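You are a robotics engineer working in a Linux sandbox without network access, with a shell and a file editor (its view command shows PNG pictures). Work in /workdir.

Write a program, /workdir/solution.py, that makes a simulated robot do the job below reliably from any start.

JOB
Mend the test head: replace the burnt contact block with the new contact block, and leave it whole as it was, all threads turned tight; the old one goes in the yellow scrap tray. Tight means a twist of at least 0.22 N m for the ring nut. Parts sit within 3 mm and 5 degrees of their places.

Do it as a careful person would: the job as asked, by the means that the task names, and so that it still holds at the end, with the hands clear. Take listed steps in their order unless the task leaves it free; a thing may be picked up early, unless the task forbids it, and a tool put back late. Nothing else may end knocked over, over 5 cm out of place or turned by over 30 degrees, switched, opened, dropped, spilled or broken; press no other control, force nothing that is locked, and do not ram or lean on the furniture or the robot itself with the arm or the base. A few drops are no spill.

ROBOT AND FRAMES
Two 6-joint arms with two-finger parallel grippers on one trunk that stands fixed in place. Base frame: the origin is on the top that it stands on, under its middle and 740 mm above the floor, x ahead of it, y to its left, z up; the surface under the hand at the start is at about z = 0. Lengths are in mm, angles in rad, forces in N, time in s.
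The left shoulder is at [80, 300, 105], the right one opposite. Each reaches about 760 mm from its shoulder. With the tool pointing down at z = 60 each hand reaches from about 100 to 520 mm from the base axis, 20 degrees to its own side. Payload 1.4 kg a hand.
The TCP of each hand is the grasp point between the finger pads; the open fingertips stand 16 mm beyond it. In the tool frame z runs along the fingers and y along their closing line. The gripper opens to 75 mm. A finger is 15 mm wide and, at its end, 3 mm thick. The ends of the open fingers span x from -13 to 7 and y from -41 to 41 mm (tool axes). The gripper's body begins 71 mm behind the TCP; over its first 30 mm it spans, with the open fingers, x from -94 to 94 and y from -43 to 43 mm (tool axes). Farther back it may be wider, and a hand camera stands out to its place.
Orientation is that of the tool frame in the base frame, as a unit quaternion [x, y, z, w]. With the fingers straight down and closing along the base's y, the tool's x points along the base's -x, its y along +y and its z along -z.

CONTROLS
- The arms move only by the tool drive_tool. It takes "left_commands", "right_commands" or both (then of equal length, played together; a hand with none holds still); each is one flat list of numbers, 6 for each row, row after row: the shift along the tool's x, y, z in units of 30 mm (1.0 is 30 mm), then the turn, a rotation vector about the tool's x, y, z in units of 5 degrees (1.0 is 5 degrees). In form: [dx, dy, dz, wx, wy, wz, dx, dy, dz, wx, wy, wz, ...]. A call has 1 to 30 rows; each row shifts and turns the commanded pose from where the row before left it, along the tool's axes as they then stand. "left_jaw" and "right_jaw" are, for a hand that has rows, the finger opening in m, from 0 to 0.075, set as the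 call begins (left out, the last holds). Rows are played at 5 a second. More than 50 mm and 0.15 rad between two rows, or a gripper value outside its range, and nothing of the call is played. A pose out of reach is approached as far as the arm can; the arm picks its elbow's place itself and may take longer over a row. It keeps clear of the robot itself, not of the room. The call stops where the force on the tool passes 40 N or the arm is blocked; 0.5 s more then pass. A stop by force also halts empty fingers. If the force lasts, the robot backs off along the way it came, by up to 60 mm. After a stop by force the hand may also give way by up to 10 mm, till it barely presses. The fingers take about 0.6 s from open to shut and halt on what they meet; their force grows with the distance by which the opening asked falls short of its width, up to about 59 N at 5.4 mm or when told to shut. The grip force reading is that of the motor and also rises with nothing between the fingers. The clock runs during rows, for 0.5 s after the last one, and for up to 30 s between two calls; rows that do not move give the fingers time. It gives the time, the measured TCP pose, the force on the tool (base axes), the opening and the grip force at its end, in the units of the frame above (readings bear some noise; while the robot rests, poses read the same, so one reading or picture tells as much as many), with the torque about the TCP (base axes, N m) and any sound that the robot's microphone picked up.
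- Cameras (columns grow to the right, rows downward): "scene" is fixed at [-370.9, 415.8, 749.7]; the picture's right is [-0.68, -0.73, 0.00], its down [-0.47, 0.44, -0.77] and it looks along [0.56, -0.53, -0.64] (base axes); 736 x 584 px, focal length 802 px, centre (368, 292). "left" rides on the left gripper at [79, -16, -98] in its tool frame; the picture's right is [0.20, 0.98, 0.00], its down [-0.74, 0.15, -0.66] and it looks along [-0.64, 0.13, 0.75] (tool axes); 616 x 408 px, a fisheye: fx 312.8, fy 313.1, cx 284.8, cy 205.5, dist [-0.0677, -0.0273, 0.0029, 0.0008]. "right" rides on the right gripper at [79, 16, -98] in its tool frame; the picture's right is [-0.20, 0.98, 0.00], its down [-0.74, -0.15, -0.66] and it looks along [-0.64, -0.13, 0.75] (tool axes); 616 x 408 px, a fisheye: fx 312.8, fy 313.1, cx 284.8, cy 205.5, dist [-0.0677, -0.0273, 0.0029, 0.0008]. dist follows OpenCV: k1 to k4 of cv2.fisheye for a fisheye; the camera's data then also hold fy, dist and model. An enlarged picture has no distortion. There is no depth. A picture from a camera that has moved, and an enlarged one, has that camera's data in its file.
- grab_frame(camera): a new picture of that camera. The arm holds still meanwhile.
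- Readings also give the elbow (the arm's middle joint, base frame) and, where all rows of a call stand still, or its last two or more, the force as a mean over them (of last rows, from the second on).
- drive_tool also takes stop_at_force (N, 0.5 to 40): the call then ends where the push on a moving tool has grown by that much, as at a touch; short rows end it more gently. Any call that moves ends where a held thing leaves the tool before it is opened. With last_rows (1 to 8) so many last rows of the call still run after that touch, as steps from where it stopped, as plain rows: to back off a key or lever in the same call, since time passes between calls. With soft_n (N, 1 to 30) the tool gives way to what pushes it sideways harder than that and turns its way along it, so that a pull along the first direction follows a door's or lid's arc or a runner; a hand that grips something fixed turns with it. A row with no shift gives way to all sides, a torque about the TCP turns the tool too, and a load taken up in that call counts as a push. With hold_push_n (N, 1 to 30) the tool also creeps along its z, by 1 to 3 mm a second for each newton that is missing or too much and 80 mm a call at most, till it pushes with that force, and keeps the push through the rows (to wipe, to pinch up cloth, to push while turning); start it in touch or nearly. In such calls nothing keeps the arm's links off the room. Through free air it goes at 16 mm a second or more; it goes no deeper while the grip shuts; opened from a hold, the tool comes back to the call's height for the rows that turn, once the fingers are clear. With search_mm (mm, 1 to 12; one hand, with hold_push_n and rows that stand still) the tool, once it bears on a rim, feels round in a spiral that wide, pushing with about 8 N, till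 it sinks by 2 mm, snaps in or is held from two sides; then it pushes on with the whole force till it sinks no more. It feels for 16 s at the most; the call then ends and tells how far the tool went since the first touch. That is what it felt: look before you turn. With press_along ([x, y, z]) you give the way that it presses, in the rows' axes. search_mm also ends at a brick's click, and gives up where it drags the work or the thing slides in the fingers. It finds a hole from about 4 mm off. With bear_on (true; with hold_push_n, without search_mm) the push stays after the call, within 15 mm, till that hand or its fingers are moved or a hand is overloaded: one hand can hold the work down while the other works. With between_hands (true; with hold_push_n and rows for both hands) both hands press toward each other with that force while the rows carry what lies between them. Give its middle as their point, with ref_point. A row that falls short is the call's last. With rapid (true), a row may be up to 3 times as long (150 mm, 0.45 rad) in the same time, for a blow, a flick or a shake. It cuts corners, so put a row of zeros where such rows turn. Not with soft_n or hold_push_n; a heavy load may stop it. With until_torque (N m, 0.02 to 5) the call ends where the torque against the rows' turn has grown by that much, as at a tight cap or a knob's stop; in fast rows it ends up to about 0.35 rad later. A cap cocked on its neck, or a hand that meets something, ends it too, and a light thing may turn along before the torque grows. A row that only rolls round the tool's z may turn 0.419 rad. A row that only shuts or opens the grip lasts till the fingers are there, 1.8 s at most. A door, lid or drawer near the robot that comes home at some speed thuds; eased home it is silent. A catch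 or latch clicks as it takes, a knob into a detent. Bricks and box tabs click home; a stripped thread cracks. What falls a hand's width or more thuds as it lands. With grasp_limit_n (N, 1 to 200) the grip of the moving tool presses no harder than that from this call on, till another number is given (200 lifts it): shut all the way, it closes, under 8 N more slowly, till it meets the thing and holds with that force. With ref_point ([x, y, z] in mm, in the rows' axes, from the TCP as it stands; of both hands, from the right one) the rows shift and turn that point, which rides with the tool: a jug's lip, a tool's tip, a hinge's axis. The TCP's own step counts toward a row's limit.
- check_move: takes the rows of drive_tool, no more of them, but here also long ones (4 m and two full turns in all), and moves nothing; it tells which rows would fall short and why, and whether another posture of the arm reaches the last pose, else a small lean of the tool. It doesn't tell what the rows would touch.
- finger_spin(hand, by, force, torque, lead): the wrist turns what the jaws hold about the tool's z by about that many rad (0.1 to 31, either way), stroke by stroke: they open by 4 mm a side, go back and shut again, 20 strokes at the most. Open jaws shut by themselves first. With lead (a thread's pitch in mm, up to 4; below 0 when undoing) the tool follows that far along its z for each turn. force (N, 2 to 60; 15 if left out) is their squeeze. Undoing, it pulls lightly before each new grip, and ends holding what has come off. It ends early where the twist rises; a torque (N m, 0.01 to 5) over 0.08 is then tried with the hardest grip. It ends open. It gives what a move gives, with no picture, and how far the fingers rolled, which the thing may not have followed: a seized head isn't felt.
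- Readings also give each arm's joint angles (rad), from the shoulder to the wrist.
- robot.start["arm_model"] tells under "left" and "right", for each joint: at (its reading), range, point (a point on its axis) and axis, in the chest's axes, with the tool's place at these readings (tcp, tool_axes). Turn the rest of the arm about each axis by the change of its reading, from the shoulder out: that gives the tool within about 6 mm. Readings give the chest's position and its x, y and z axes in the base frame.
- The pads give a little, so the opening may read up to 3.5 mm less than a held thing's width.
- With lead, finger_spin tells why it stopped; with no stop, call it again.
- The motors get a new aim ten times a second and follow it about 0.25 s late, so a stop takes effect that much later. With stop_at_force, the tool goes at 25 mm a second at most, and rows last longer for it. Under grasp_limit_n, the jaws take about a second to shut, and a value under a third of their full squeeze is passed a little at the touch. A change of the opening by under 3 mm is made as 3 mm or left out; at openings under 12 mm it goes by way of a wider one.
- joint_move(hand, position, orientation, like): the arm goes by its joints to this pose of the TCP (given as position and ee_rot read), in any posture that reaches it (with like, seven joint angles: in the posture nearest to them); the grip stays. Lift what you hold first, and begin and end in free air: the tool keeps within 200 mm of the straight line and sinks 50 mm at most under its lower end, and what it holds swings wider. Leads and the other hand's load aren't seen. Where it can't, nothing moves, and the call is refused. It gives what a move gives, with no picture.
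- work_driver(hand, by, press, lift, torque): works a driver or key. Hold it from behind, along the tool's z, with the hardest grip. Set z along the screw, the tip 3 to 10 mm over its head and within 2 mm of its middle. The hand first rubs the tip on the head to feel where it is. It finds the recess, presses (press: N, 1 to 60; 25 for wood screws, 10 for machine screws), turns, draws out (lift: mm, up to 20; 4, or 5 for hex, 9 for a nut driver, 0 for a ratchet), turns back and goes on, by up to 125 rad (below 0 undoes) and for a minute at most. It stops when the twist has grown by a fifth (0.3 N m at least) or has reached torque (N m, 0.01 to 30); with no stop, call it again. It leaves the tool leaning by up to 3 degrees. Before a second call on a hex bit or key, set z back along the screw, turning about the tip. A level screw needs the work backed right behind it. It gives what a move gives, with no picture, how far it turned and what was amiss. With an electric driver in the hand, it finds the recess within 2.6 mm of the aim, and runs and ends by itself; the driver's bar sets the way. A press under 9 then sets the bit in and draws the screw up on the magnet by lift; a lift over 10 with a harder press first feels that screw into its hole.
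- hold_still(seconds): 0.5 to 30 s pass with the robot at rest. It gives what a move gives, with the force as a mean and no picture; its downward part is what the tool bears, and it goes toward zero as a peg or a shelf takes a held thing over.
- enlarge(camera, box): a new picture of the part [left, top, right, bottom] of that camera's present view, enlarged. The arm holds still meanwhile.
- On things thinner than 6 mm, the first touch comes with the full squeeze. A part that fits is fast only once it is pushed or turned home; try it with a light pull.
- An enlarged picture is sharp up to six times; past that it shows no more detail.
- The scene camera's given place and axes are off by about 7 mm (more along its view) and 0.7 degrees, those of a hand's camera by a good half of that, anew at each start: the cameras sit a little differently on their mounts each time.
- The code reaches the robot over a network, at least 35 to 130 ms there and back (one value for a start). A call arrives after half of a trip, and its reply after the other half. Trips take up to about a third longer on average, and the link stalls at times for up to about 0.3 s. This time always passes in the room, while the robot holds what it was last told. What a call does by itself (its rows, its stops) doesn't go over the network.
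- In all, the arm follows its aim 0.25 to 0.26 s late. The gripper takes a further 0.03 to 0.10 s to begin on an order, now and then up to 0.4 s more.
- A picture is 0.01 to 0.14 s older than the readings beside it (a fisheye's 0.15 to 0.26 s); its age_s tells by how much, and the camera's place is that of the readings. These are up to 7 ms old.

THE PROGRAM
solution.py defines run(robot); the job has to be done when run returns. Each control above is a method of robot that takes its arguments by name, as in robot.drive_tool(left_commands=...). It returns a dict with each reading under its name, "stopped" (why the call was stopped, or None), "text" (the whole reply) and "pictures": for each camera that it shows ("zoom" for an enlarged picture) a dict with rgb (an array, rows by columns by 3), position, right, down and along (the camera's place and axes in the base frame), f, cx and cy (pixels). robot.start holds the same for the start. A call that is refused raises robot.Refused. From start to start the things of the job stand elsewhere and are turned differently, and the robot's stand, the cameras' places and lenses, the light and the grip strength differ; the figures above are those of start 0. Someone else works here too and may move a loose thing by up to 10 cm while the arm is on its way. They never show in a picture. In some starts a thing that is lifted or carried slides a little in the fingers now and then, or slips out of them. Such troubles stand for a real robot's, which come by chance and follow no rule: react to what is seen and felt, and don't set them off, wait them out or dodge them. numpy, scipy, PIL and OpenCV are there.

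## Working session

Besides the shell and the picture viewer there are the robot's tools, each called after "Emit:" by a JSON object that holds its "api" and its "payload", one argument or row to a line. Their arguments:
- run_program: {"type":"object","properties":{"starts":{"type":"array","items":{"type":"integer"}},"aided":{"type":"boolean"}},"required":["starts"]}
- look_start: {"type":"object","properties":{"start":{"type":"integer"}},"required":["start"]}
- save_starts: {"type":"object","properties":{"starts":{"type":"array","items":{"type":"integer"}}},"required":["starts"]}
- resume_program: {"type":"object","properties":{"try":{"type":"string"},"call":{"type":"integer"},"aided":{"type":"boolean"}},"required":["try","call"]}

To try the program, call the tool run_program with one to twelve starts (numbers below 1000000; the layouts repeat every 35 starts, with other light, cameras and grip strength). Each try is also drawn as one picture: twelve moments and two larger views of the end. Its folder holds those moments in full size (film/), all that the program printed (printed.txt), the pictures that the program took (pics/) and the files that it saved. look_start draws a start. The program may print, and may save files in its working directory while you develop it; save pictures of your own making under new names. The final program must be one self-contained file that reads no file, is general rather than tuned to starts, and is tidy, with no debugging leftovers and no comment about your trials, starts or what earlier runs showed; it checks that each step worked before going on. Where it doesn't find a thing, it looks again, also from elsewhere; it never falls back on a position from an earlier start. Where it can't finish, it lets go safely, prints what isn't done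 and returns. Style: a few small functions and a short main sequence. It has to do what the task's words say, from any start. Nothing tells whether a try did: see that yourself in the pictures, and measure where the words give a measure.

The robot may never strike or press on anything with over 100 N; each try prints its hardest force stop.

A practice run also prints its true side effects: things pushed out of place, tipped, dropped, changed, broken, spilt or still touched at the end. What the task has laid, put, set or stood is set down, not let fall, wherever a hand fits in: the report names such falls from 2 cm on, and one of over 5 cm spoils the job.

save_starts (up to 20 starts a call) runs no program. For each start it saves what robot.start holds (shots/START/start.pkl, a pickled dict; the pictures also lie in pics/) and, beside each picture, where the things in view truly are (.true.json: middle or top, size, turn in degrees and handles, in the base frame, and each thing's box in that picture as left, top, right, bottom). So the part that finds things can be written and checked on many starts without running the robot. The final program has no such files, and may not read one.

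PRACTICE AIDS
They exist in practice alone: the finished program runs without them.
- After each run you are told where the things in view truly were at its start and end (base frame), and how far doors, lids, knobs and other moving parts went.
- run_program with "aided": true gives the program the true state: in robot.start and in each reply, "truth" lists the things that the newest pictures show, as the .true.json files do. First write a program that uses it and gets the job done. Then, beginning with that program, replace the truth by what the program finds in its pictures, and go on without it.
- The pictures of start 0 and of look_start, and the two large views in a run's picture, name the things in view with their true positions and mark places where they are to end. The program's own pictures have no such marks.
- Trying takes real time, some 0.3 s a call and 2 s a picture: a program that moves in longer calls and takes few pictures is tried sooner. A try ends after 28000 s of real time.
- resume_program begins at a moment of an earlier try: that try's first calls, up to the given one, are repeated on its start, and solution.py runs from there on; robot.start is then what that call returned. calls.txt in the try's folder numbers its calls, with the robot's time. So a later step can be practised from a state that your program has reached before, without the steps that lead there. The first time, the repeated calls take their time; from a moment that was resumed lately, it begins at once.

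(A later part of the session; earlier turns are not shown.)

```bash
cd /workdir/dev; wc -l src/*; cat src/a_head.py src/b_vision.py
```

```text
  182 src/a_head.py
  221 src/b_vision.py
  180 src/c_arm.py
  146 src/d_cell.py
  145 src/e_find.py
  379 src/f_steps.py
 1253 total
"""Mend the test head: take off hood, ring nut and guide plate, swap the contact block, put all back.

Lengths are in mm, angles in rad, poses are 4 x 4 matrices (or stacks of them) in the base frame.
Things are found by fitting their outlines in the pictures. The hand's camera sees the work and the
fingers together, so every fine move is made relative to what that picture shows.
"""
from dataclasses import dataclass

import cv2
import numpy as np
from numpy.linalg import inv, norm
from scipy.spatial.transform import Rotation


class Trouble(Exception):
    """A step went wrong and may be tried again."""


class Unfinished(Exception):
    """A step keeps going wrong."""


# ---------------------------------------------------------------- poses

def shift(x=0.0, y=0.0, z=0.0):
    offset = np.stack(np.broadcast_arrays(x, y, z), -1)
    pose = np.tile(np.eye(4), offset.shape[:-1] + (1, 1))
    pose[..., :3, 3] = offset
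    return pose


def turn(x=0.0, y=0.0, z=0.0):
    vector = np.stack(np.broadcast_arrays(x, y, z), -1).astype(float)
    pose = np.tile(np.eye(4), vector.shape[:-1] + (1, 1))
    matrices = Rotation.from_rotvec(vector.reshape(-1, 3)).as_matrix()
    pose[..., :3, :3] = matrices.reshape(vector.shape[:-1] + (3, 3))
    return pose


def apply(pose, points):
    """The points (n x 3) of the pose's own frame in the frame that the pose stands in."""
    return np.asarray(points, float) @ np.swapaxes(pose[..., :3, :3], -1, -2) + pose[..., None, :3, 3]


def step_between(start, end):
    """Shift and rotation vector from start to end, in the axes of start."""
    step = inv(start) @ end
    return np.r_[step[:3, 3], Rotation.from_matrix(step[:3, :3]).as_rotvec()]


def stepped(pose, step):
    return pose @ shift(*step[:3]) @ turn(*step[3:])


def yaw_of(pose):
    return np.arctan2(pose[..., 1, 0] - pose[..., 0, 1], pose[..., 0, 0] + pose[..., 1, 1])


def tilt_of(pose):
    return np.arccos(np.clip(pose[..., 2, 2], -1, 1))


def wrap(angle):
    return (angle + np.pi) % (2 * np.pi) - np.pi


def circle(count):
    return np.arange(count) * 2 * np.pi / count


DOWN = turn(y=np.pi)


# ---------------------------------------------------------------- the things of the job

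def disc(radius, z, x=0.0, y=0.0):
    angles = circle(48)
    return np.c_[x + radius * np.cos(angles), y + radius * np.sin(angles), np.full(48, z)]


def box(xs, ys, zs, fillet=0.0):
    corners = np.array([(x, y, z) for x in xs for y in ys for z in zs], float)
    if not fillet:
        return corners
    arc = np.linspace(0, np.pi / 2, 6)
    octant = np.array([(np.cos(u) * np.cos(v), np.sin(u) * np.cos(v), np.sin(v)) for u in arc for v in arc])
    outward = np.sign(corners - corners.mean(0))
    return (corners[:, None] + outward[:, None] * (octant - 1) * fillet).reshape(-1, 3)


def fingers(width):
    """The outlines of both fingers in the tool frame."""
    edges = []
    for side in (1, -1):
        tip, middle, root = ([(back, side * (width / 2 + inset), z), (front, side * (width / 2 + inset), z),
                              (front, side * (width / 2 + thickness), z)]
                             for z, back, front, inset, thickness in
                             ((16, -6.2, 6, 0, 2.75), (-10.1, -26.2, 6.4, 0, 7), (-30, -47.2, 6.1, 2.2, 15.5)))
        edges += [(np.array(tip + middle), 'dark', '!dark'), (np.array(middle + root), 'dark', '!dark')]
    return edges


def hand_points(width):
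    """Points on the underside of fingers, gripper and camera in the tool frame."""
    levels = ((16, (-7, 7), width / 2 + 3), (-10, (-27, 7), width / 2 + 7), (-30, (-48, -20, 7), width / 2 + 16),
              (-55, (-94, -60, -25, 7), width / 2 + 28), (-71, (-94, -47, 0, 47, 94), 43))
    return np.array([(x, side * y, z) for z, xs, y in levels for x in xs for side in (-1, 0, 1)])


def moved(edges, pose):
    return [(apply(pose, corners), inside, outside) for corners, inside, outside in edges]


@dataclass(eq=False)
class Thing:
    """A thing's own frame lies under its middle, with the head's axes when it sits in its place."""
    name: str
    colour: str
    edges: list                 # convex bodies or flat marks: (corners, colour inside, colour outside)
    footprint: tuple            # half length, half width and the radius that is added around them
    height: float
    yaws: int = 1               # in so many turns its outline is tried; 1 for what looks alike all round
    seat: float = 0.0           # the height of its foot on the head
    grip: float = 0.0           # the TCP's height over its foot when it is held
    width: float = 0.0          # the diameter that is gripped; 0 for the blocks, taken across either side
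    pose: np.ndarray = None

    @property
    def body(self):
        return np.concatenate([corners for corners, _, _ in self.edges])

    @property
    def opening(self):
        return min((self.width or 34) + 20, OPEN)


def dowel_holes(z, colour):
    return [(disc(3.45, z, 4, -11), 'hole', colour), (disc(2.45, z, 4, 11), 'hole', colour)]


def contact_block(name, colour):
    edges = [(box((-12, 12), (-17, 17), (0, 12)), colour, '!' + colour),
             (box((-12, 12), (-17, 17), (12,)), 'crease', colour), *dowel_holes(12, colour)]
    return Thing(name, colour, edges, (12, 17, 0), 21, yaws=12, seat=44, grip=19)


def guide_plate():
    edges = [(np.r_[disc(24, 0), disc(24, 9)], 'amber', '!amber'), (disc(24, 9), 'crease', 'amber'),
             (box((-10.25, -6.75), (-13.5, 13.5), (9,)), 'hole', 'amber'), *dowel_holes(9, 'amber')]
    return Thing('guide plate', 'amber', edges, (0, 0, 24), 9, yaws=24, seat=56, grip=18, width=48)


def ring_nut():
    edges = [(disc(21.1, 31), '!blue', 'blue'), (np.r_[disc(28.8, 0), disc(29, 29.8), disc(28, 31)], 'blue', '!blue')]
    return Thing('ring nut', 'blue', edges, (0, 0, 29), 31, seat=38.2, grip=30, width=58)


def dust_hood():
    edges = [(np.r_[disc(10.5, 56), disc(10.5, 64), disc(10, 64.5)], None, None),
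             (np.r_[disc(34, 0), disc(34, 41.6), disc(33, 42.6)], 'red', '!red')]
    return Thing('dust hood', 'red', edges, (0, 0, 34), 65, seat=34, grip=62, width=21)


def test_head():
    edges = [(box((-50, -44), (-14, 14), (34.2,)), 'orange', 'pale'),
             (box((-55, 55), (-60, 60), (3, 34), 4.2), 'pale', 'table'),
             (box((-45, 45), (-78, 78), (0, 3)), 'pale', 'table')]
    return Thing('test head', 'pale', edges, (62, 60, 0), 34)


def dowels():
    return Thing('dowels', 'pale', [(np.r_[disc(24, 0), disc(24, 10), disc(18, 31)], None, None)], (0, 0, 20), 31, seat=34)


def scrap_tray():
    edges = [(box((-60, 60), (-47.5, 47.5), (0, 22), 3), 'yellow', '!yellow')]
    return Thing('scrap tray', 'yellow', edges, (60, 48, 0), 22, yaws=12)


OPEN = 75
THREAD_PITCH = 1.5
LEAFLET_FOOT, LEAFLET_SLOPE, LEAFLET_HEIGHT, LEAFLET_HALF_WIDTH = -96.5, 1.715, 265, 210


# ---------------------------------------------------------------- pictures

TABLE_RGB = np.array([78, 120, 118], np.float32)
COLOURS = {                     # ranges of hue (degrees), saturation and value once the table looks like TABLE_RGB
    'table': (160, 198, .22, .6, .12, 1), 'pale': (0, 360, 0, .24, .27, 1), 'dark': (0, 360, 0, .3, 0, .29),
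    'red': (-15, 12, .4, 1, .1, 1), 'orange': (10, 32, .5, 1, .4, 1), 'brown': (8, 40, .3, .68, .1, .55),
    'amber': (28, 48, .55, 1, .18, 1), 'yellow': (44, 62, .5, 1, .18, 1), 'green': (105, 152, .45, 1, .1, 1),
    'blue': (200, 245, .3, 1, .1, 1)}


def hsv(image):
    return cv2.split(cv2.cvtColor(image.astype(np.float32) / 255, cv2.COLOR_RGB2HSV))


def colour_gains(picture):
    """The factors that undo a camera's brightness and colour cast, judged by the table."""
    image = cv2.GaussianBlur(picture['rgb'].astype(np.float32), (0, 0), 1)
    hue, saturation, value = hsv(image)
    table = (hue > 145) & (hue < 205) & (saturation > .2) & (value > .15)
    return TABLE_RGB / np.median(image[table], 0) if table.sum() > 2000 else np.ones(3, np.float32)


class View:
    """A picture with its camera. `screens` lists convex bodies that stand before what is looked for."""

    def __init__(self, picture, gains, correction=np.eye(4)):
        self.image = cv2.GaussianBlur(picture['rgb'].astype(np.float32), (0, 0), .8) * gains
        self.hsv = hsv(self.image)
        self.focal = np.array([picture['f'], picture.get('fy', picture['f'])])
        self.centre = np.array([picture['cx'], picture['cy']]) - .5
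        self.fisheye = picture.get('dist')
        axes = np.array([picture['right'], picture['down'], picture['along']], float).T
        self.pose = correction @ shift(*picture['position']) @ turn(*Rotation.from_matrix(axes).as_rotvec())
        self.eye = self.pose[:3, 3]
        self.screens, self.masks = [], {}

    def flatten(self, points):
        local = (points - self.eye) @ self.pose[:3, :3]
        return local[..., :2] / np.maximum(local[..., 2:], 1e-3)

    def bend(self, angle):
        return angle * (1 + sum(k * angle ** (2 * i + 2) for i, k in enumerate(self.fisheye)))

    def pixels(self, points):
        flat = self.flatten(points)
        if self.fisheye is not None:
            radius = norm(flat, axis=-1, keepdims=True) + 1e-9
            flat = flat / radius * np.where(radius < 3.5, self.bend(np.arctan(radius)), 9)
        return flat * self.focal + self.centre

    def point_at(self, pixel, z):
        """Where the pixel's ray is at the height z."""
        flat = (pixel - self.centre) / self.focal
        if self.fisheye is not None:
            radius, angles = norm(flat) + 1e-9, np.linspace(0, 1.3, 400)
            flat = flat / radius * np.tan(np.interp(radius, self.bend(angles), angles))
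        ray = self.pose[:3, :3] @ np.r_[flat, 1]
        return self.eye + ray * (z - self.eye[2]) / min(ray[2], -1e-3)

    def mask(self, colour):
        if colour[0] == '!':
            return 1 - self.mask(colour[1:])
        if colour not in self.masks:
            (hue, saturation, value), (h0, h1, s0, s1, v0, v1) = self.hsv, COLOURS[colour]
            self.masks[colour] = (((hue - h0) % 360 <= h1 - h0) & (saturation >= s0) & (saturation <= s1)
                                  & (value >= v0) & (value <= v1 + (v1 == 1))).astype(np.float32)
        return self.masks[colour]

    def shows(self, colour, points):
        """For each of the points (m x n x 3): 1 where the picture has that colour, else 0."""
        return sample(self.mask(colour), self.pixels(points))

    def hull(self, points):
        """The silhouette of a convex body: its corners' numbers and their places in an undistorted picture."""
        flat = self.flatten(points) * self.focal[0]
        order = cv2.convexHull(flat.astype(np.float32), returnPoints=False).ravel()
        return order, flat[order]


def sample(image, pixels):
    return cv2.remap(image, np.clip(pixels, -9, 9999).astype(np.float32), None, cv2.INTER_LINEAR)


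def outside_of(hull, points):
    rim = np.roll(hull, -1, 0) - hull
    offset = points[:, None] - hull
    return ((offset[..., 1] * rim[:, 0] - offset[..., 0] * rim[:, 1]) / (norm(rim, axis=1) + 1e-9)).min(1) < -3


def outline(view, pose, edges):
    """Points along the outlines that can be seen, with the direction and the outline's number of each."""
    screens = [view.hull(body)[1] for body in view.screens]
    hulls = [view.hull(apply(pose, corners)) for corners, _, _ in edges]
    found = []
    for number, ((corners, *colours), (order, hull)) in enumerate(zip(edges, hulls)):
        sides = np.roll(hull, -1, 0) - hull
        ends = np.r_[0, np.cumsum(norm(sides, axis=1))]
        count = int(np.clip(ends[-1] / 5, 10, 250))
        along = np.interp((np.arange(count) + .5) / count * ends[-1], ends, np.arange(len(ends)))
        side, share = along.astype(int) % len(order), along[:, None] % 1
        first, last = corners[order[side]], corners[np.roll(order, -1)[side]]
        visible = np.full(count, colours[0] is not None)
        merged = [hulls[n][1] for n, (_, *others) in enumerate(edges)
                  if n != number and colours[0] != 'hole' and others in (colours, [None, None])]
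        for screen in screens + merged:
            visible &= outside_of(screen, hull[side] + share * sides[side])
        direction = (last - first) / (norm(last - first, axis=1, keepdims=True) + 1e-9)
        found.append(np.c_[first + share * (last - first), direction, np.full(count, number)][visible])
    found = np.concatenate(found)
    pixels = view.pixels(apply(pose, found[:, :3]))
    found = found[((pixels > 4) & (pixels < np.array(view.image.shape[1::-1]) - 5)).all(1)]
    return found[:, :3], found[:, 3:6], found[:, 6].astype(int)


def edge_scores(view, lines, inside, outside):
    """How much each place on these lines of pixels looks like that edge; four pixels at each end drop out."""
    def sides(values):
        count = values.shape[1] - 8
        return [sum(values[:, i:i + count] for i in range(first, first + 4)) / 4 for first in (0, 5)]

    before, after = sides(sample(view.mask(outside), lines))
    if inside in ('hole', 'crease'):
        dim, bright = sides(np.log(sample(view.image, lines).max(2) + 8))
        if inside == 'hole':
            return np.tanh((bright - dim) / .2) * (after > .4)
        return np.tanh(abs(bright - dim) / .1) * np.minimum(before, after) * (lines.shape[1] < 28)
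    before = sides(sample(view.mask(inside), lines))[0]
    return np.minimum(before, after) + .1 * (before + after - 2)


def find_edges(view, pixels, along, numbers, edges, reach):
    """Look across the outline for its edge within reach: the places, their normals and whether one was found."""
    normals = np.c_[along[:, 1], -along[:, 0]]
    offsets = np.arange(-reach - 4, reach + 5)
    lines = pixels[:, None] + normals[:, None] * offsets[:, None]
    scores = np.zeros((len(pixels), 2 * reach + 1))
    for number in np.unique(numbers):
        scores[numbers == number] = edge_scores(view, lines[numbers == number], *edges[number][1:])
    best = np.argmax(scores - .25 * abs(offsets[4:-4]) / reach, 1)
    places = pixels + normals * (best - reach)[:, None]
    fine = np.arange(-3.5, 3.6, .5)
    for _ in range(2):
        line = places[:, None] + normals[:, None] * fine[:, None]
        profile = sum(sample(view.image, line + along[:, None] * side) for side in (-1.5, 0, 1.5))
        contrast = profile[:, -2:].mean(1) - profile[:, :2].mean(1)
        slope = np.maximum(np.einsum('ijk,ik->ij', np.diff(profile, axis=1), contrast), 0) ** 2
        places = places + normals * ((slope * (fine[1:] - .25)).sum(1) / (slope.sum(1) + 1e-9))[:, None]
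    return places, normals, scores[np.arange(len(pixels)), best] > .55


def fit(view, start, edges, spread, reaches=(30, 20, 12, 6, 4, 3)):
    """The pose near start that lays the outlines on the picture, and how well they match, from 0 to 1.

    spread tells how far the pose may be from start: three shifts and three turns in its own axes.
    """
    pose, stiffness = start, np.array(spread, float) ** -2
    nudges = np.array([stepped(np.eye(4), 1e-4 * axis) for axis in np.eye(6)])
    for reach in reaches:
        points, directions, numbers = outline(view, pose, edges)
        if len(points) < 10:
            return pose, 0.0
        pixels = view.pixels(apply(pose, points))
        along = view.pixels(apply(pose, points + .1 * directions)) - pixels
        along /= norm(along, axis=1, keepdims=True) + 1e-12
        places, normals, found = find_edges(view, pixels, along, numbers, edges, reach)
        for tolerance in np.maximum(reach * np.array([.7, .35, .18]), .6):
            misses = ((view.pixels(apply(pose, points)) - places) * normals).sum(-1)
            slopes = (((view.pixels(apply(pose @ nudges, points)) - places) * normals).sum(-1) - misses) / 1e-4
            weighted = slopes * found / (1 + (misses / tolerance) ** 2) ** 2 / max(reach / 3, 1) ** 2
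            pull = weighted @ misses + stiffness * step_between(start, pose)
            pose = stepped(pose, -np.linalg.solve(weighted @ slopes.T + np.diag(stiffness), pull))
    matches = found & (abs(misses) < 1.2)
    counted = [n for n in np.unique(numbers) if edges[n][1] != 'crease']
    weights = [np.sqrt(np.sum(numbers == n)) for n in counted]
    return pose, np.average([matches[numbers == n].mean() for n in counted], weights=weights) if counted else 0.0


def blobs(view, thing):
    """The middle pixel of each patch that has the thing's colour and roughly its size."""
    mask = cv2.morphologyEx(view.mask(thing.colour).round().astype(np.uint8), cv2.MORPH_CLOSE, np.ones((3, 3)))
    _, _, stats, centres = cv2.connectedComponentsWithStats(mask)
    found = []
    for area, centre in zip(stats[1:, cv2.CC_STAT_AREA], centres[1:]):
        if area >= 40:
            silhouette = cv2.convexHull(view.pixels(view.point_at(centre, 20) + thing.body).astype(np.float32))
            if .12 < area / (cv2.contourArea(silhouette) + 1) < 3.5:
                found.append(centre)
    return found


def is_printed(view, pixel, leaflet):
    """Whether the pixel lies on the leaflet, which shows the parts in their colours."""
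    ends = apply(inv(leaflet), [view.eye, view.point_at(pixel, 0)])
    near, far = ends[:, 0] - LEAFLET_FOOT - ends[:, 2] / LEAFLET_SLOPE
    crossing = ends[0] + (ends[1] - ends[0]) * near / (near - far)
    return near < 0 < far and abs(crossing[1]) < LEAFLET_HALF_WIDTH + 15


def leaflet_score(views, poses):
    """For each pose of the leaflet: how well the pictures show paper on it and bare table along its foot."""
    across = np.linspace(-1, 1, 15) * (LEAFLET_HALF_WIDTH - 12)
    paper = [(LEAFLET_FOOT + z / LEAFLET_SLOPE, y, z) for z in (8, 25, 70, 150, 240) for y in across]
    beside = [(LEAFLET_FOOT + z / LEAFLET_SLOPE, side * (LEAFLET_HALF_WIDTH + 15), z)
              for z in (10, 30, 50, 70, 90) for side in (-1, 1)]
    table = beside + [(LEAFLET_FOOT - gap, y, 0) for gap in (8, 25) for y in across]
    paper, table = apply(poses, paper), apply(poses, table)
    return sum((view.shows('pale', paper) * .3 - view.shows('table', paper)).sum(1)
               + (view.shows('table', table) * .6).sum(1) for view in views)


def find_leaflet(views):
    """A search over the table in front of the robot, from coarse to fine."""
    best = np.array([450.0, 0, 0])
    for span, counts in (((160, 450, .5), (17, 31, 11)), ((30, 45, .1), (13, 13, 11))):
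        grid = np.meshgrid(*[np.linspace(-s, s, n) for s, n in zip(span, counts)])
        x, y, yaw = (best + np.stack(grid, -1).reshape(-1, 3)).T
        number = np.argmax(leaflet_score(views, shift(x, y) @ turn(z=yaw)))
        best = np.array([x[number], y[number], yaw[number]])
    return shift(*best[:2]) @ turn(z=best[2])
```

```bash
cd /workdir/dev; cat src/c_arm.py src/d_cell.py
```

```text
# ---------------------------------------------------------------- an arm

ROW_UNITS = np.r_[[30.0] * 3, [np.radians(5)] * 3]
WRIST = shift(-44, 0, -166.25)
WRIST_MOTOR = box((40, 72, 105), (-32, 0, 32), (-31, 35))      # it sticks out from the wrist, away from the base
FINGER_BOX, WORK_BOX = [165, 110, 405, 350], [150, 10, 430, 290]


def subdivided(path, stride, swing):
    """The path with poses put in, so that no step is longer than stride or turns by more than swing."""
    poses = [path[0]]
    for start, end in zip(path, path[1:]):
        step = step_between(start, end)
        count = int(max(norm(step[:3]) / stride, norm(step[3:]) / swing)) + 1
        poses += [stepped(start, step * (i + 1) / count) for i in range(count)]
    return poses


class Arm:
    """One arm with its camera. Its poses are the readings, set level by what the camera has seen."""

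    def __init__(self, robot, side):
        self.robot, self.side = robot, side
        self.outward = 1 if side == 'left' else -1
        self.base = np.array([60.0, 300.0 * self.outward, 0.0])
        self.gains = colour_gains(robot.start['pictures'][side])
        self.lean = np.zeros(2)             # by how much the readings are out of level, along and across the arm
        self.table = 0.0                    # the height at which this arm finds the table
        self.mount = np.eye(4)              # where the camera finds the fingers, against where they should be
        self.held, self.grip = None, None   # the thing in the hand and its pose in the tool frame
        self.held_width = 0.0
        self.resting = False
        self.read(robot.start)

    def read(self, reply):
        self.reading = (shift(*reply[self.side + '_position'])
                        @ turn(*Rotation.from_quat(reply[self.side + '_ee_rot']).as_rotvec()))
        self.width = reply[self.side + '_width']
        self.moment = np.array(reply[self.side + '_moment'])
        return reply

    @property
    def pose(self):
        return self.leaned(self.reading, -1)

    def azimuth(self, poses):
        return np.arctan2(poses[..., 1, 3] - self.base[1], poses[..., 0, 3] - self.base[0])

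    def leaned(self, poses, sign=1):
        """The readings that belong to these poses, or with sign -1 the other way round."""
        heading = turn(z=self.azimuth(poses))
        result = heading @ turn(*sign * self.lean) @ inv(heading) @ poses
        result[..., :3, 3] = poses[..., :3, 3]
        return result

    def level_on(self, seen):
        """Take the pose of something that is known to stand level as level, and return it anew."""
        relative = inv(self.pose) @ seen
        up = (turn(z=-self.azimuth(self.reading)) @ seen)[:3, 2]
        self.lean = self.lean + (-up[1], up[0])
        return self.pose @ relative

    def at(self, azimuth, radius, z, yaw=0.0, tilt_x=0.0, tilt_y=0.0):
        """The hand's pose in cylinder coordinates round the arm's base; yaw 0 has the camera on the inside."""
        return shift(*self.base) @ turn(z=azimuth) @ shift(radius, 0, z) @ turn(tilt_x, tilt_y) @ turn(z=yaw) @ DOWN

    def coordinates(self, pose):
        azimuth = self.azimuth(pose)
        local = turn(z=-azimuth) @ shift(*-self.base) @ pose @ DOWN
        tilt = np.array([-local[1, 2], local[0, 2]]) / np.sinc(tilt_of(local) / np.pi)
        return np.r_[azimuth, local[0, 3], local[2, 3], yaw_of(local), tilt]

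    def slack(self, poses):
        """How far the joints stay from their limits at these poses; below zero, a pose is out of reach."""
        upper, fore, crank = 264, 252.24, .2402
        wrist = shift(*-self.base) @ self.leaned(poses) @ WRIST
        wrist = turn(z=-np.arctan2(wrist[..., 1, 3], wrist[..., 0, 3])) @ wrist
        lean = np.arctan2(wrist[..., 0, 2], -wrist[..., 2, 2])
        out, up = wrist[..., 0, 3] - 20 - 74 * np.sin(lean), wrist[..., 2, 3] - 105 + 74 * np.cos(lean)
        span = np.hypot(out, up)
        elbow = np.arccos(np.clip((upper ** 2 + fore ** 2 - span ** 2) / (2 * upper * fore), -1, 1))
        forearm = np.arctan2(up, out) - np.arcsin(np.clip(upper * np.sin(elbow) / span, -1, 1))
        return np.minimum.reduce([crank - .035 + lean - forearm, elbow - crank - .09, (2.7 - elbow) / 3,
                                  (2.059 - abs(yaw_of(wrist @ DOWN))) / 2])

    def hull_points(self, poses, points):
        """These points of the tool frame and those of the wrist's motor, for the hand at each of the poses."""
        wrist = poses @ WRIST
        motor = apply(turn(z=self.azimuth(wrist)), WRIST_MOTOR) + wrist[..., None, :3, 3]
        return np.concatenate([apply(poses, points), motor], -2)

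    def rows(self, path):
        readings = self.leaned(np.array(path))
        return np.array([step_between(a, b) for a, b in zip(readings, readings[1:])]) / ROW_UNITS

    def can_follow(self, path):
        """Ask the robot whether it would get along the path."""
        picks = np.unique(np.linspace(0, len(path) - 1, 29).round().astype(int))
        rows = self.rows([self.pose, *np.array(path)[picks]])
        try:
            reply = self.robot.check_move(**{self.side + '_commands': rows.ravel().tolist()})
        except self.robot.Refused:
            return False
        return 'fall short' not in reply['text']

    def drive(self, rows, **options):
        """Play the rows and tell whether they were stopped."""
        self.resting = False
        for first in range(0, len(rows), 30):
            commands = {self.side + '_commands': np.ravel(rows[first:first + 30]).tolist()}
            stopped = self.read(self.robot.drive_tool(**commands, **options))['stopped']
            self.check_load()
            if stopped:
                return True
        return False

    def check_load(self):
        if self.held and abs(self.width - self.held_width) > 6:
            lost, self.held = self.held, None
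            lost.pose = self.pose @ self.grip
            lost.pose[2, 3] = self.table
            raise Trouble(f'the {lost.name} has left the fingers')

    def follow(self, path, stride=35, swing=.14, **options):
        return self.drive(self.rows(subdivided([self.pose, *path], stride, swing)), **options)

    def settle(self, pose, within=.7, tries=4):
        """The soft joints stop short of an aim, so what is left is commanded again. Return the distance left."""
        for _ in range(tries):
            error = step_between(self.pose, pose)
            if norm(error[:3]) < within and norm(error[3:]) < within / 100:
                break
            self.follow([pose], stride=12)
        return norm(step_between(self.pose, pose)[:3])

    def lower(self, depth, force):
        """Go straight down, at most by depth; tell whether something was met."""
        return self.follow([shift(z=-depth) @ self.pose], stop_at_force=force)

    def lift(self, height):
        self.follow([shift(z=height) @ self.pose], stride=8)

    def jaws(self, width, **options):
        self.drive(np.zeros((2, 6)), **{self.side + '_jaw': min(width, OPEN) / 1000}, **options)

    def release(self):
        thing, self.held = self.held, None
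        thing.pose = self.pose @ self.grip
        self.jaws(self.width + 16)

    def view_of(self, picture):
        view = View(picture, self.gains, self.pose @ inv(self.mount) @ inv(self.reading))
        view.screens = [corners for corners, _, _ in moved(fingers(self.width + 1), self.pose)]
        return view

    def look(self, zoom=None):
        self.read(self.robot.hold_still(seconds=.5))
        reply = self.robot.enlarge(camera=self.side, box=zoom) if zoom else self.robot.grab_frame(camera=self.side)
        return self.view_of(reply['pictures']['zoom' if zoom else self.side])

    def calibrate(self):
        """Find out how the camera sits on the hand, from the open fingers in its picture."""
        view = self.look(FINGER_BOX)
        view.screens = []
        seen, match = fit(view, self.pose, fingers(self.width), (4, 4, 4, .004, .004, .004),
                          (50, 40, 30, 20, 12, 6, 4, 3))
        if match > .35:
            self.mount = self.mount @ inv(self.pose) @ seen
        return match > .35

    def find_grip(self, view):
        """Measure where the held thing sits in the hand, for it may slide there."""
        thing, twist = self.held, .1 if self.held.yaws > 1 else 1e-4
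        seen, match = fit(view, self.pose, moved(thing.edges, self.grip), (4, 1, 4, .02, .08, twist))
        if match > .4:
            self.grip = inv(self.pose) @ seen @ self.grip
        view.screens += [corners for corners, _, _ in moved(thing.edges, self.pose @ self.grip)]
        return match > .4


# ---------------------------------------------------------------- the workplace

LOWEST_TRAVEL = 45              # whatever is carried stays this high, clear of all that lies flat on the table
HEAD_CLEAR = 76                 # a part's foot is clear of all that is on the head at this height
MAST_RADIUS, POLE_RADIUS = 52, 20


class Cell:
    """Both arms and what is known of the table."""

    def __init__(self, robot):
        self.robot = robot
        self.arms = [Arm(robot, 'left'), Arm(robot, 'right')]
        self.scene_gains = colour_gains(robot.start['pictures']['scene'])
        self.head, self.dowels, self.tray = test_head(), dowels(), scrap_tray()
        self.hood, self.nut, self.plate = dust_hood(), ring_nut(), guide_plate()
        self.old_block = contact_block('burnt contact block', 'brown')
        self.new_block = contact_block('new contact block', 'green')
        self.stack = [self.old_block, self.plate, self.nut, self.hood]      # what is on the head, from below
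        self.things = [self.head, self.dowels, self.tray, self.new_block, *self.stack]
        self.leaflet = None
        self.cells = np.stack(np.meshgrid(np.arange(-60, 501, 10), np.arange(-660, 661, 10), [0.0]), -1)[:, :, 0]
        self.bare = np.zeros(self.cells.shape[:2], np.float32)              # 1 where bare table has been seen

    @property
    def on_head(self):
        return [self.dowels, *self.stack]

    def put_head(self, pose):
        self.head.pose = pose
        for part in self.on_head:
            part.pose = pose @ shift(z=part.seat)

    def note_table(self, view):
        near = norm(self.cells - view.eye, axis=-1) < 3 * view.eye[2]
        self.bare = np.maximum(self.bare, near * view.shows('table', self.cells).round())

    def scene_view(self):
        return View(self.robot.grab_frame(camera='scene')['pictures']['scene'], self.scene_gains)

    def nearest_arm(self, thing):
        return min(self.arms, key=lambda arm: norm(thing.pose[:2, 3] - arm.base[:2]) + 40 * arm.resting)

    def ground(self, points, margin, headroom=0.0, without=()):
        """The height of what stands under the points (-inf for the table), everything widened by margin."""
        def distance(pose, length, width):
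            local = (points[..., :2] - pose[:2, 3]) @ turn(z=yaw_of(pose))[:2, :2]
            return local[..., 0], norm(np.maximum(abs(local) - (length, width), 0), axis=-1)

        depth, gap = distance(self.leaflet, -LEAFLET_FOOT, LEAFLET_HALF_WIDTH)
        board = np.clip((depth - LEAFLET_FOOT + margin + 10) * LEAFLET_SLOPE, 0, LEAFLET_HEIGHT)
        height = np.where(gap < margin + 10, board, -np.inf)
        height[norm(points[..., :2], axis=-1) < MAST_RADIUS + margin] = 110
        height[to_pole(points) < POLE_RADIUS + min(margin, 14)] = 700
        for thing in self.things:
            if thing.pose is not None and thing not in without:
                length, width, radius = thing.footprint
                top = thing.pose[2, 3] + thing.height + headroom * (1 if thing in self.on_head else 2)
                over = distance(thing.pose, length, width)[1] < radius + margin
                height = np.where(over, np.maximum(height, top), height)
        return height

    def route(self, arm, start, goal, thing, grip, bulge, margin):
        """A way round the arm's base, with or without a thing in the hand, no higher than it has to be."""
        first, last = arm.coordinates(start), arm.coordinates(goal)
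        length = max(norm(goal[:2, 3] - start[:2, 3]) + abs(bulge), 200 * abs(last[3] - first[3]))
        shares = np.linspace(0, 1, int(length / 27) + 2)
        way = first + shares[:, None] * (last - first)
        way[:, 1] += bulge * np.sin(np.pi * shares)
        points = arm.hull_points(arm.at(*way.T), swept_points(thing, grip))
        floor = np.maximum(self.ground(points, margin, headroom=9, without=[thing]), arm.table + LOWEST_TRAVEL)
        needed = way[:, 2] + np.maximum((floor - points[..., 2]).max(1), 0)
        apart = abs(np.subtract.outer(np.arange(len(way)), np.arange(len(way))))
        way[:, 2] = (needed - 18 * np.maximum(apart - 1, 0)).max(1)
        poses = arm.at(*way.T)
        return [poses[0], *poses, poses[-1], goal]

    def find_route(self, arm, *legs):
        """A way that the arm can follow, or None. Each leg is a goal, the thing carried there and its grip."""
        path = [arm.pose]
        for leg in legs:
            for bulge, margin in ((0, 18), (-50, 18), (50, 18), (-100, 18), (100, 18), (-160, 18), (0, 8), (-50, 8)):
                route = self.route(arm, path[-1], *leg, bulge, margin)
                if arm.slack(np.array(route[2:])).min() > 0 and arm.can_follow(path + route):
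                    path += route
                    break
            else:
                return None
        return path[1:]

    def travel(self, arm, goals, costs):
        """Go to the cheapest of the goals that can be reached, and return its number."""
        self.make_room_for(arm)
        for number in cheapest(costs, 25):
            path = self.find_route(arm, (goals[number], arm.held, arm.grip))
            if path:
                if arm.follow(path):
                    raise Trouble('the arm was stopped on its way')
                return number
        raise Trouble('no way was found')

    def rest(self, arm):
        if not arm.resting:
            azimuth, radius = (values.ravel() for values in np.meshgrid([.6, .9, .3, 1.2], [235, 200, 270]))
            goals = arm.at(azimuth * arm.outward, radius, 135)
            path = next(filter(None, (self.find_route(arm, (goal, arm.held, arm.grip)) for goal in goals)), None)
            if not path or arm.follow(path):
                raise Trouble(f'the {arm.side} arm did not get out of the way')
            arm.resting = True

    def make_room_for(self, arm):
        self.rest(self.arms[arm is self.arms[0]])

    def costs(self, arm, poses, width, rise=0.0, without=()):
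        """How awkward these hand poses are, from which the hand also has to rise; inf for the impossible."""
        slack = np.minimum(arm.slack(poses), arm.slack(shift(z=rise) @ poses))
        costs = np.where(slack > .02, .12 / np.maximum(slack, .02), np.inf)
        poses = poses[slack > .02]
        points = arm.hull_points(poses, hand_points(width))
        touching, close = ((self.ground(points, margin, without=[arm.held, *without]) > points[..., 2] - 2).any(-1)
                           for margin in (3, 14))
        to_base = norm(points[..., :2] - arm.base[:2], axis=-1).min(-1)
        to_mast = to_pole(points).min(-1)
        costs[slack > .02] += (np.where(touching, np.inf, 2.0 * close)
                               + np.maximum(125 - to_base, 0) / 20 + np.maximum(110 - to_mast, 0) / 15)
        return costs


def to_pole(points):
    """The distance from the middle of the robot's pole, which leans back."""
    return np.hypot(points[..., 0] + .32 * np.maximum(points[..., 2] - 70, 0), points[..., 1])


def cheapest(costs, count):
    return [number for number in np.argsort(costs)[:count] if np.isfinite(costs[number])]


def swept_points(thing, grip):
    """The points of the hand and of what it holds, in the tool frame."""
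    if not thing:
        return hand_points(OPEN)
    length, width, radius = thing.footprint
    rim = np.r_[disc(radius, 0)[::6], box((-length, length), (-width, width), (0,))]
    return np.r_[hand_points(thing.opening), apply(grip, rim)]
```

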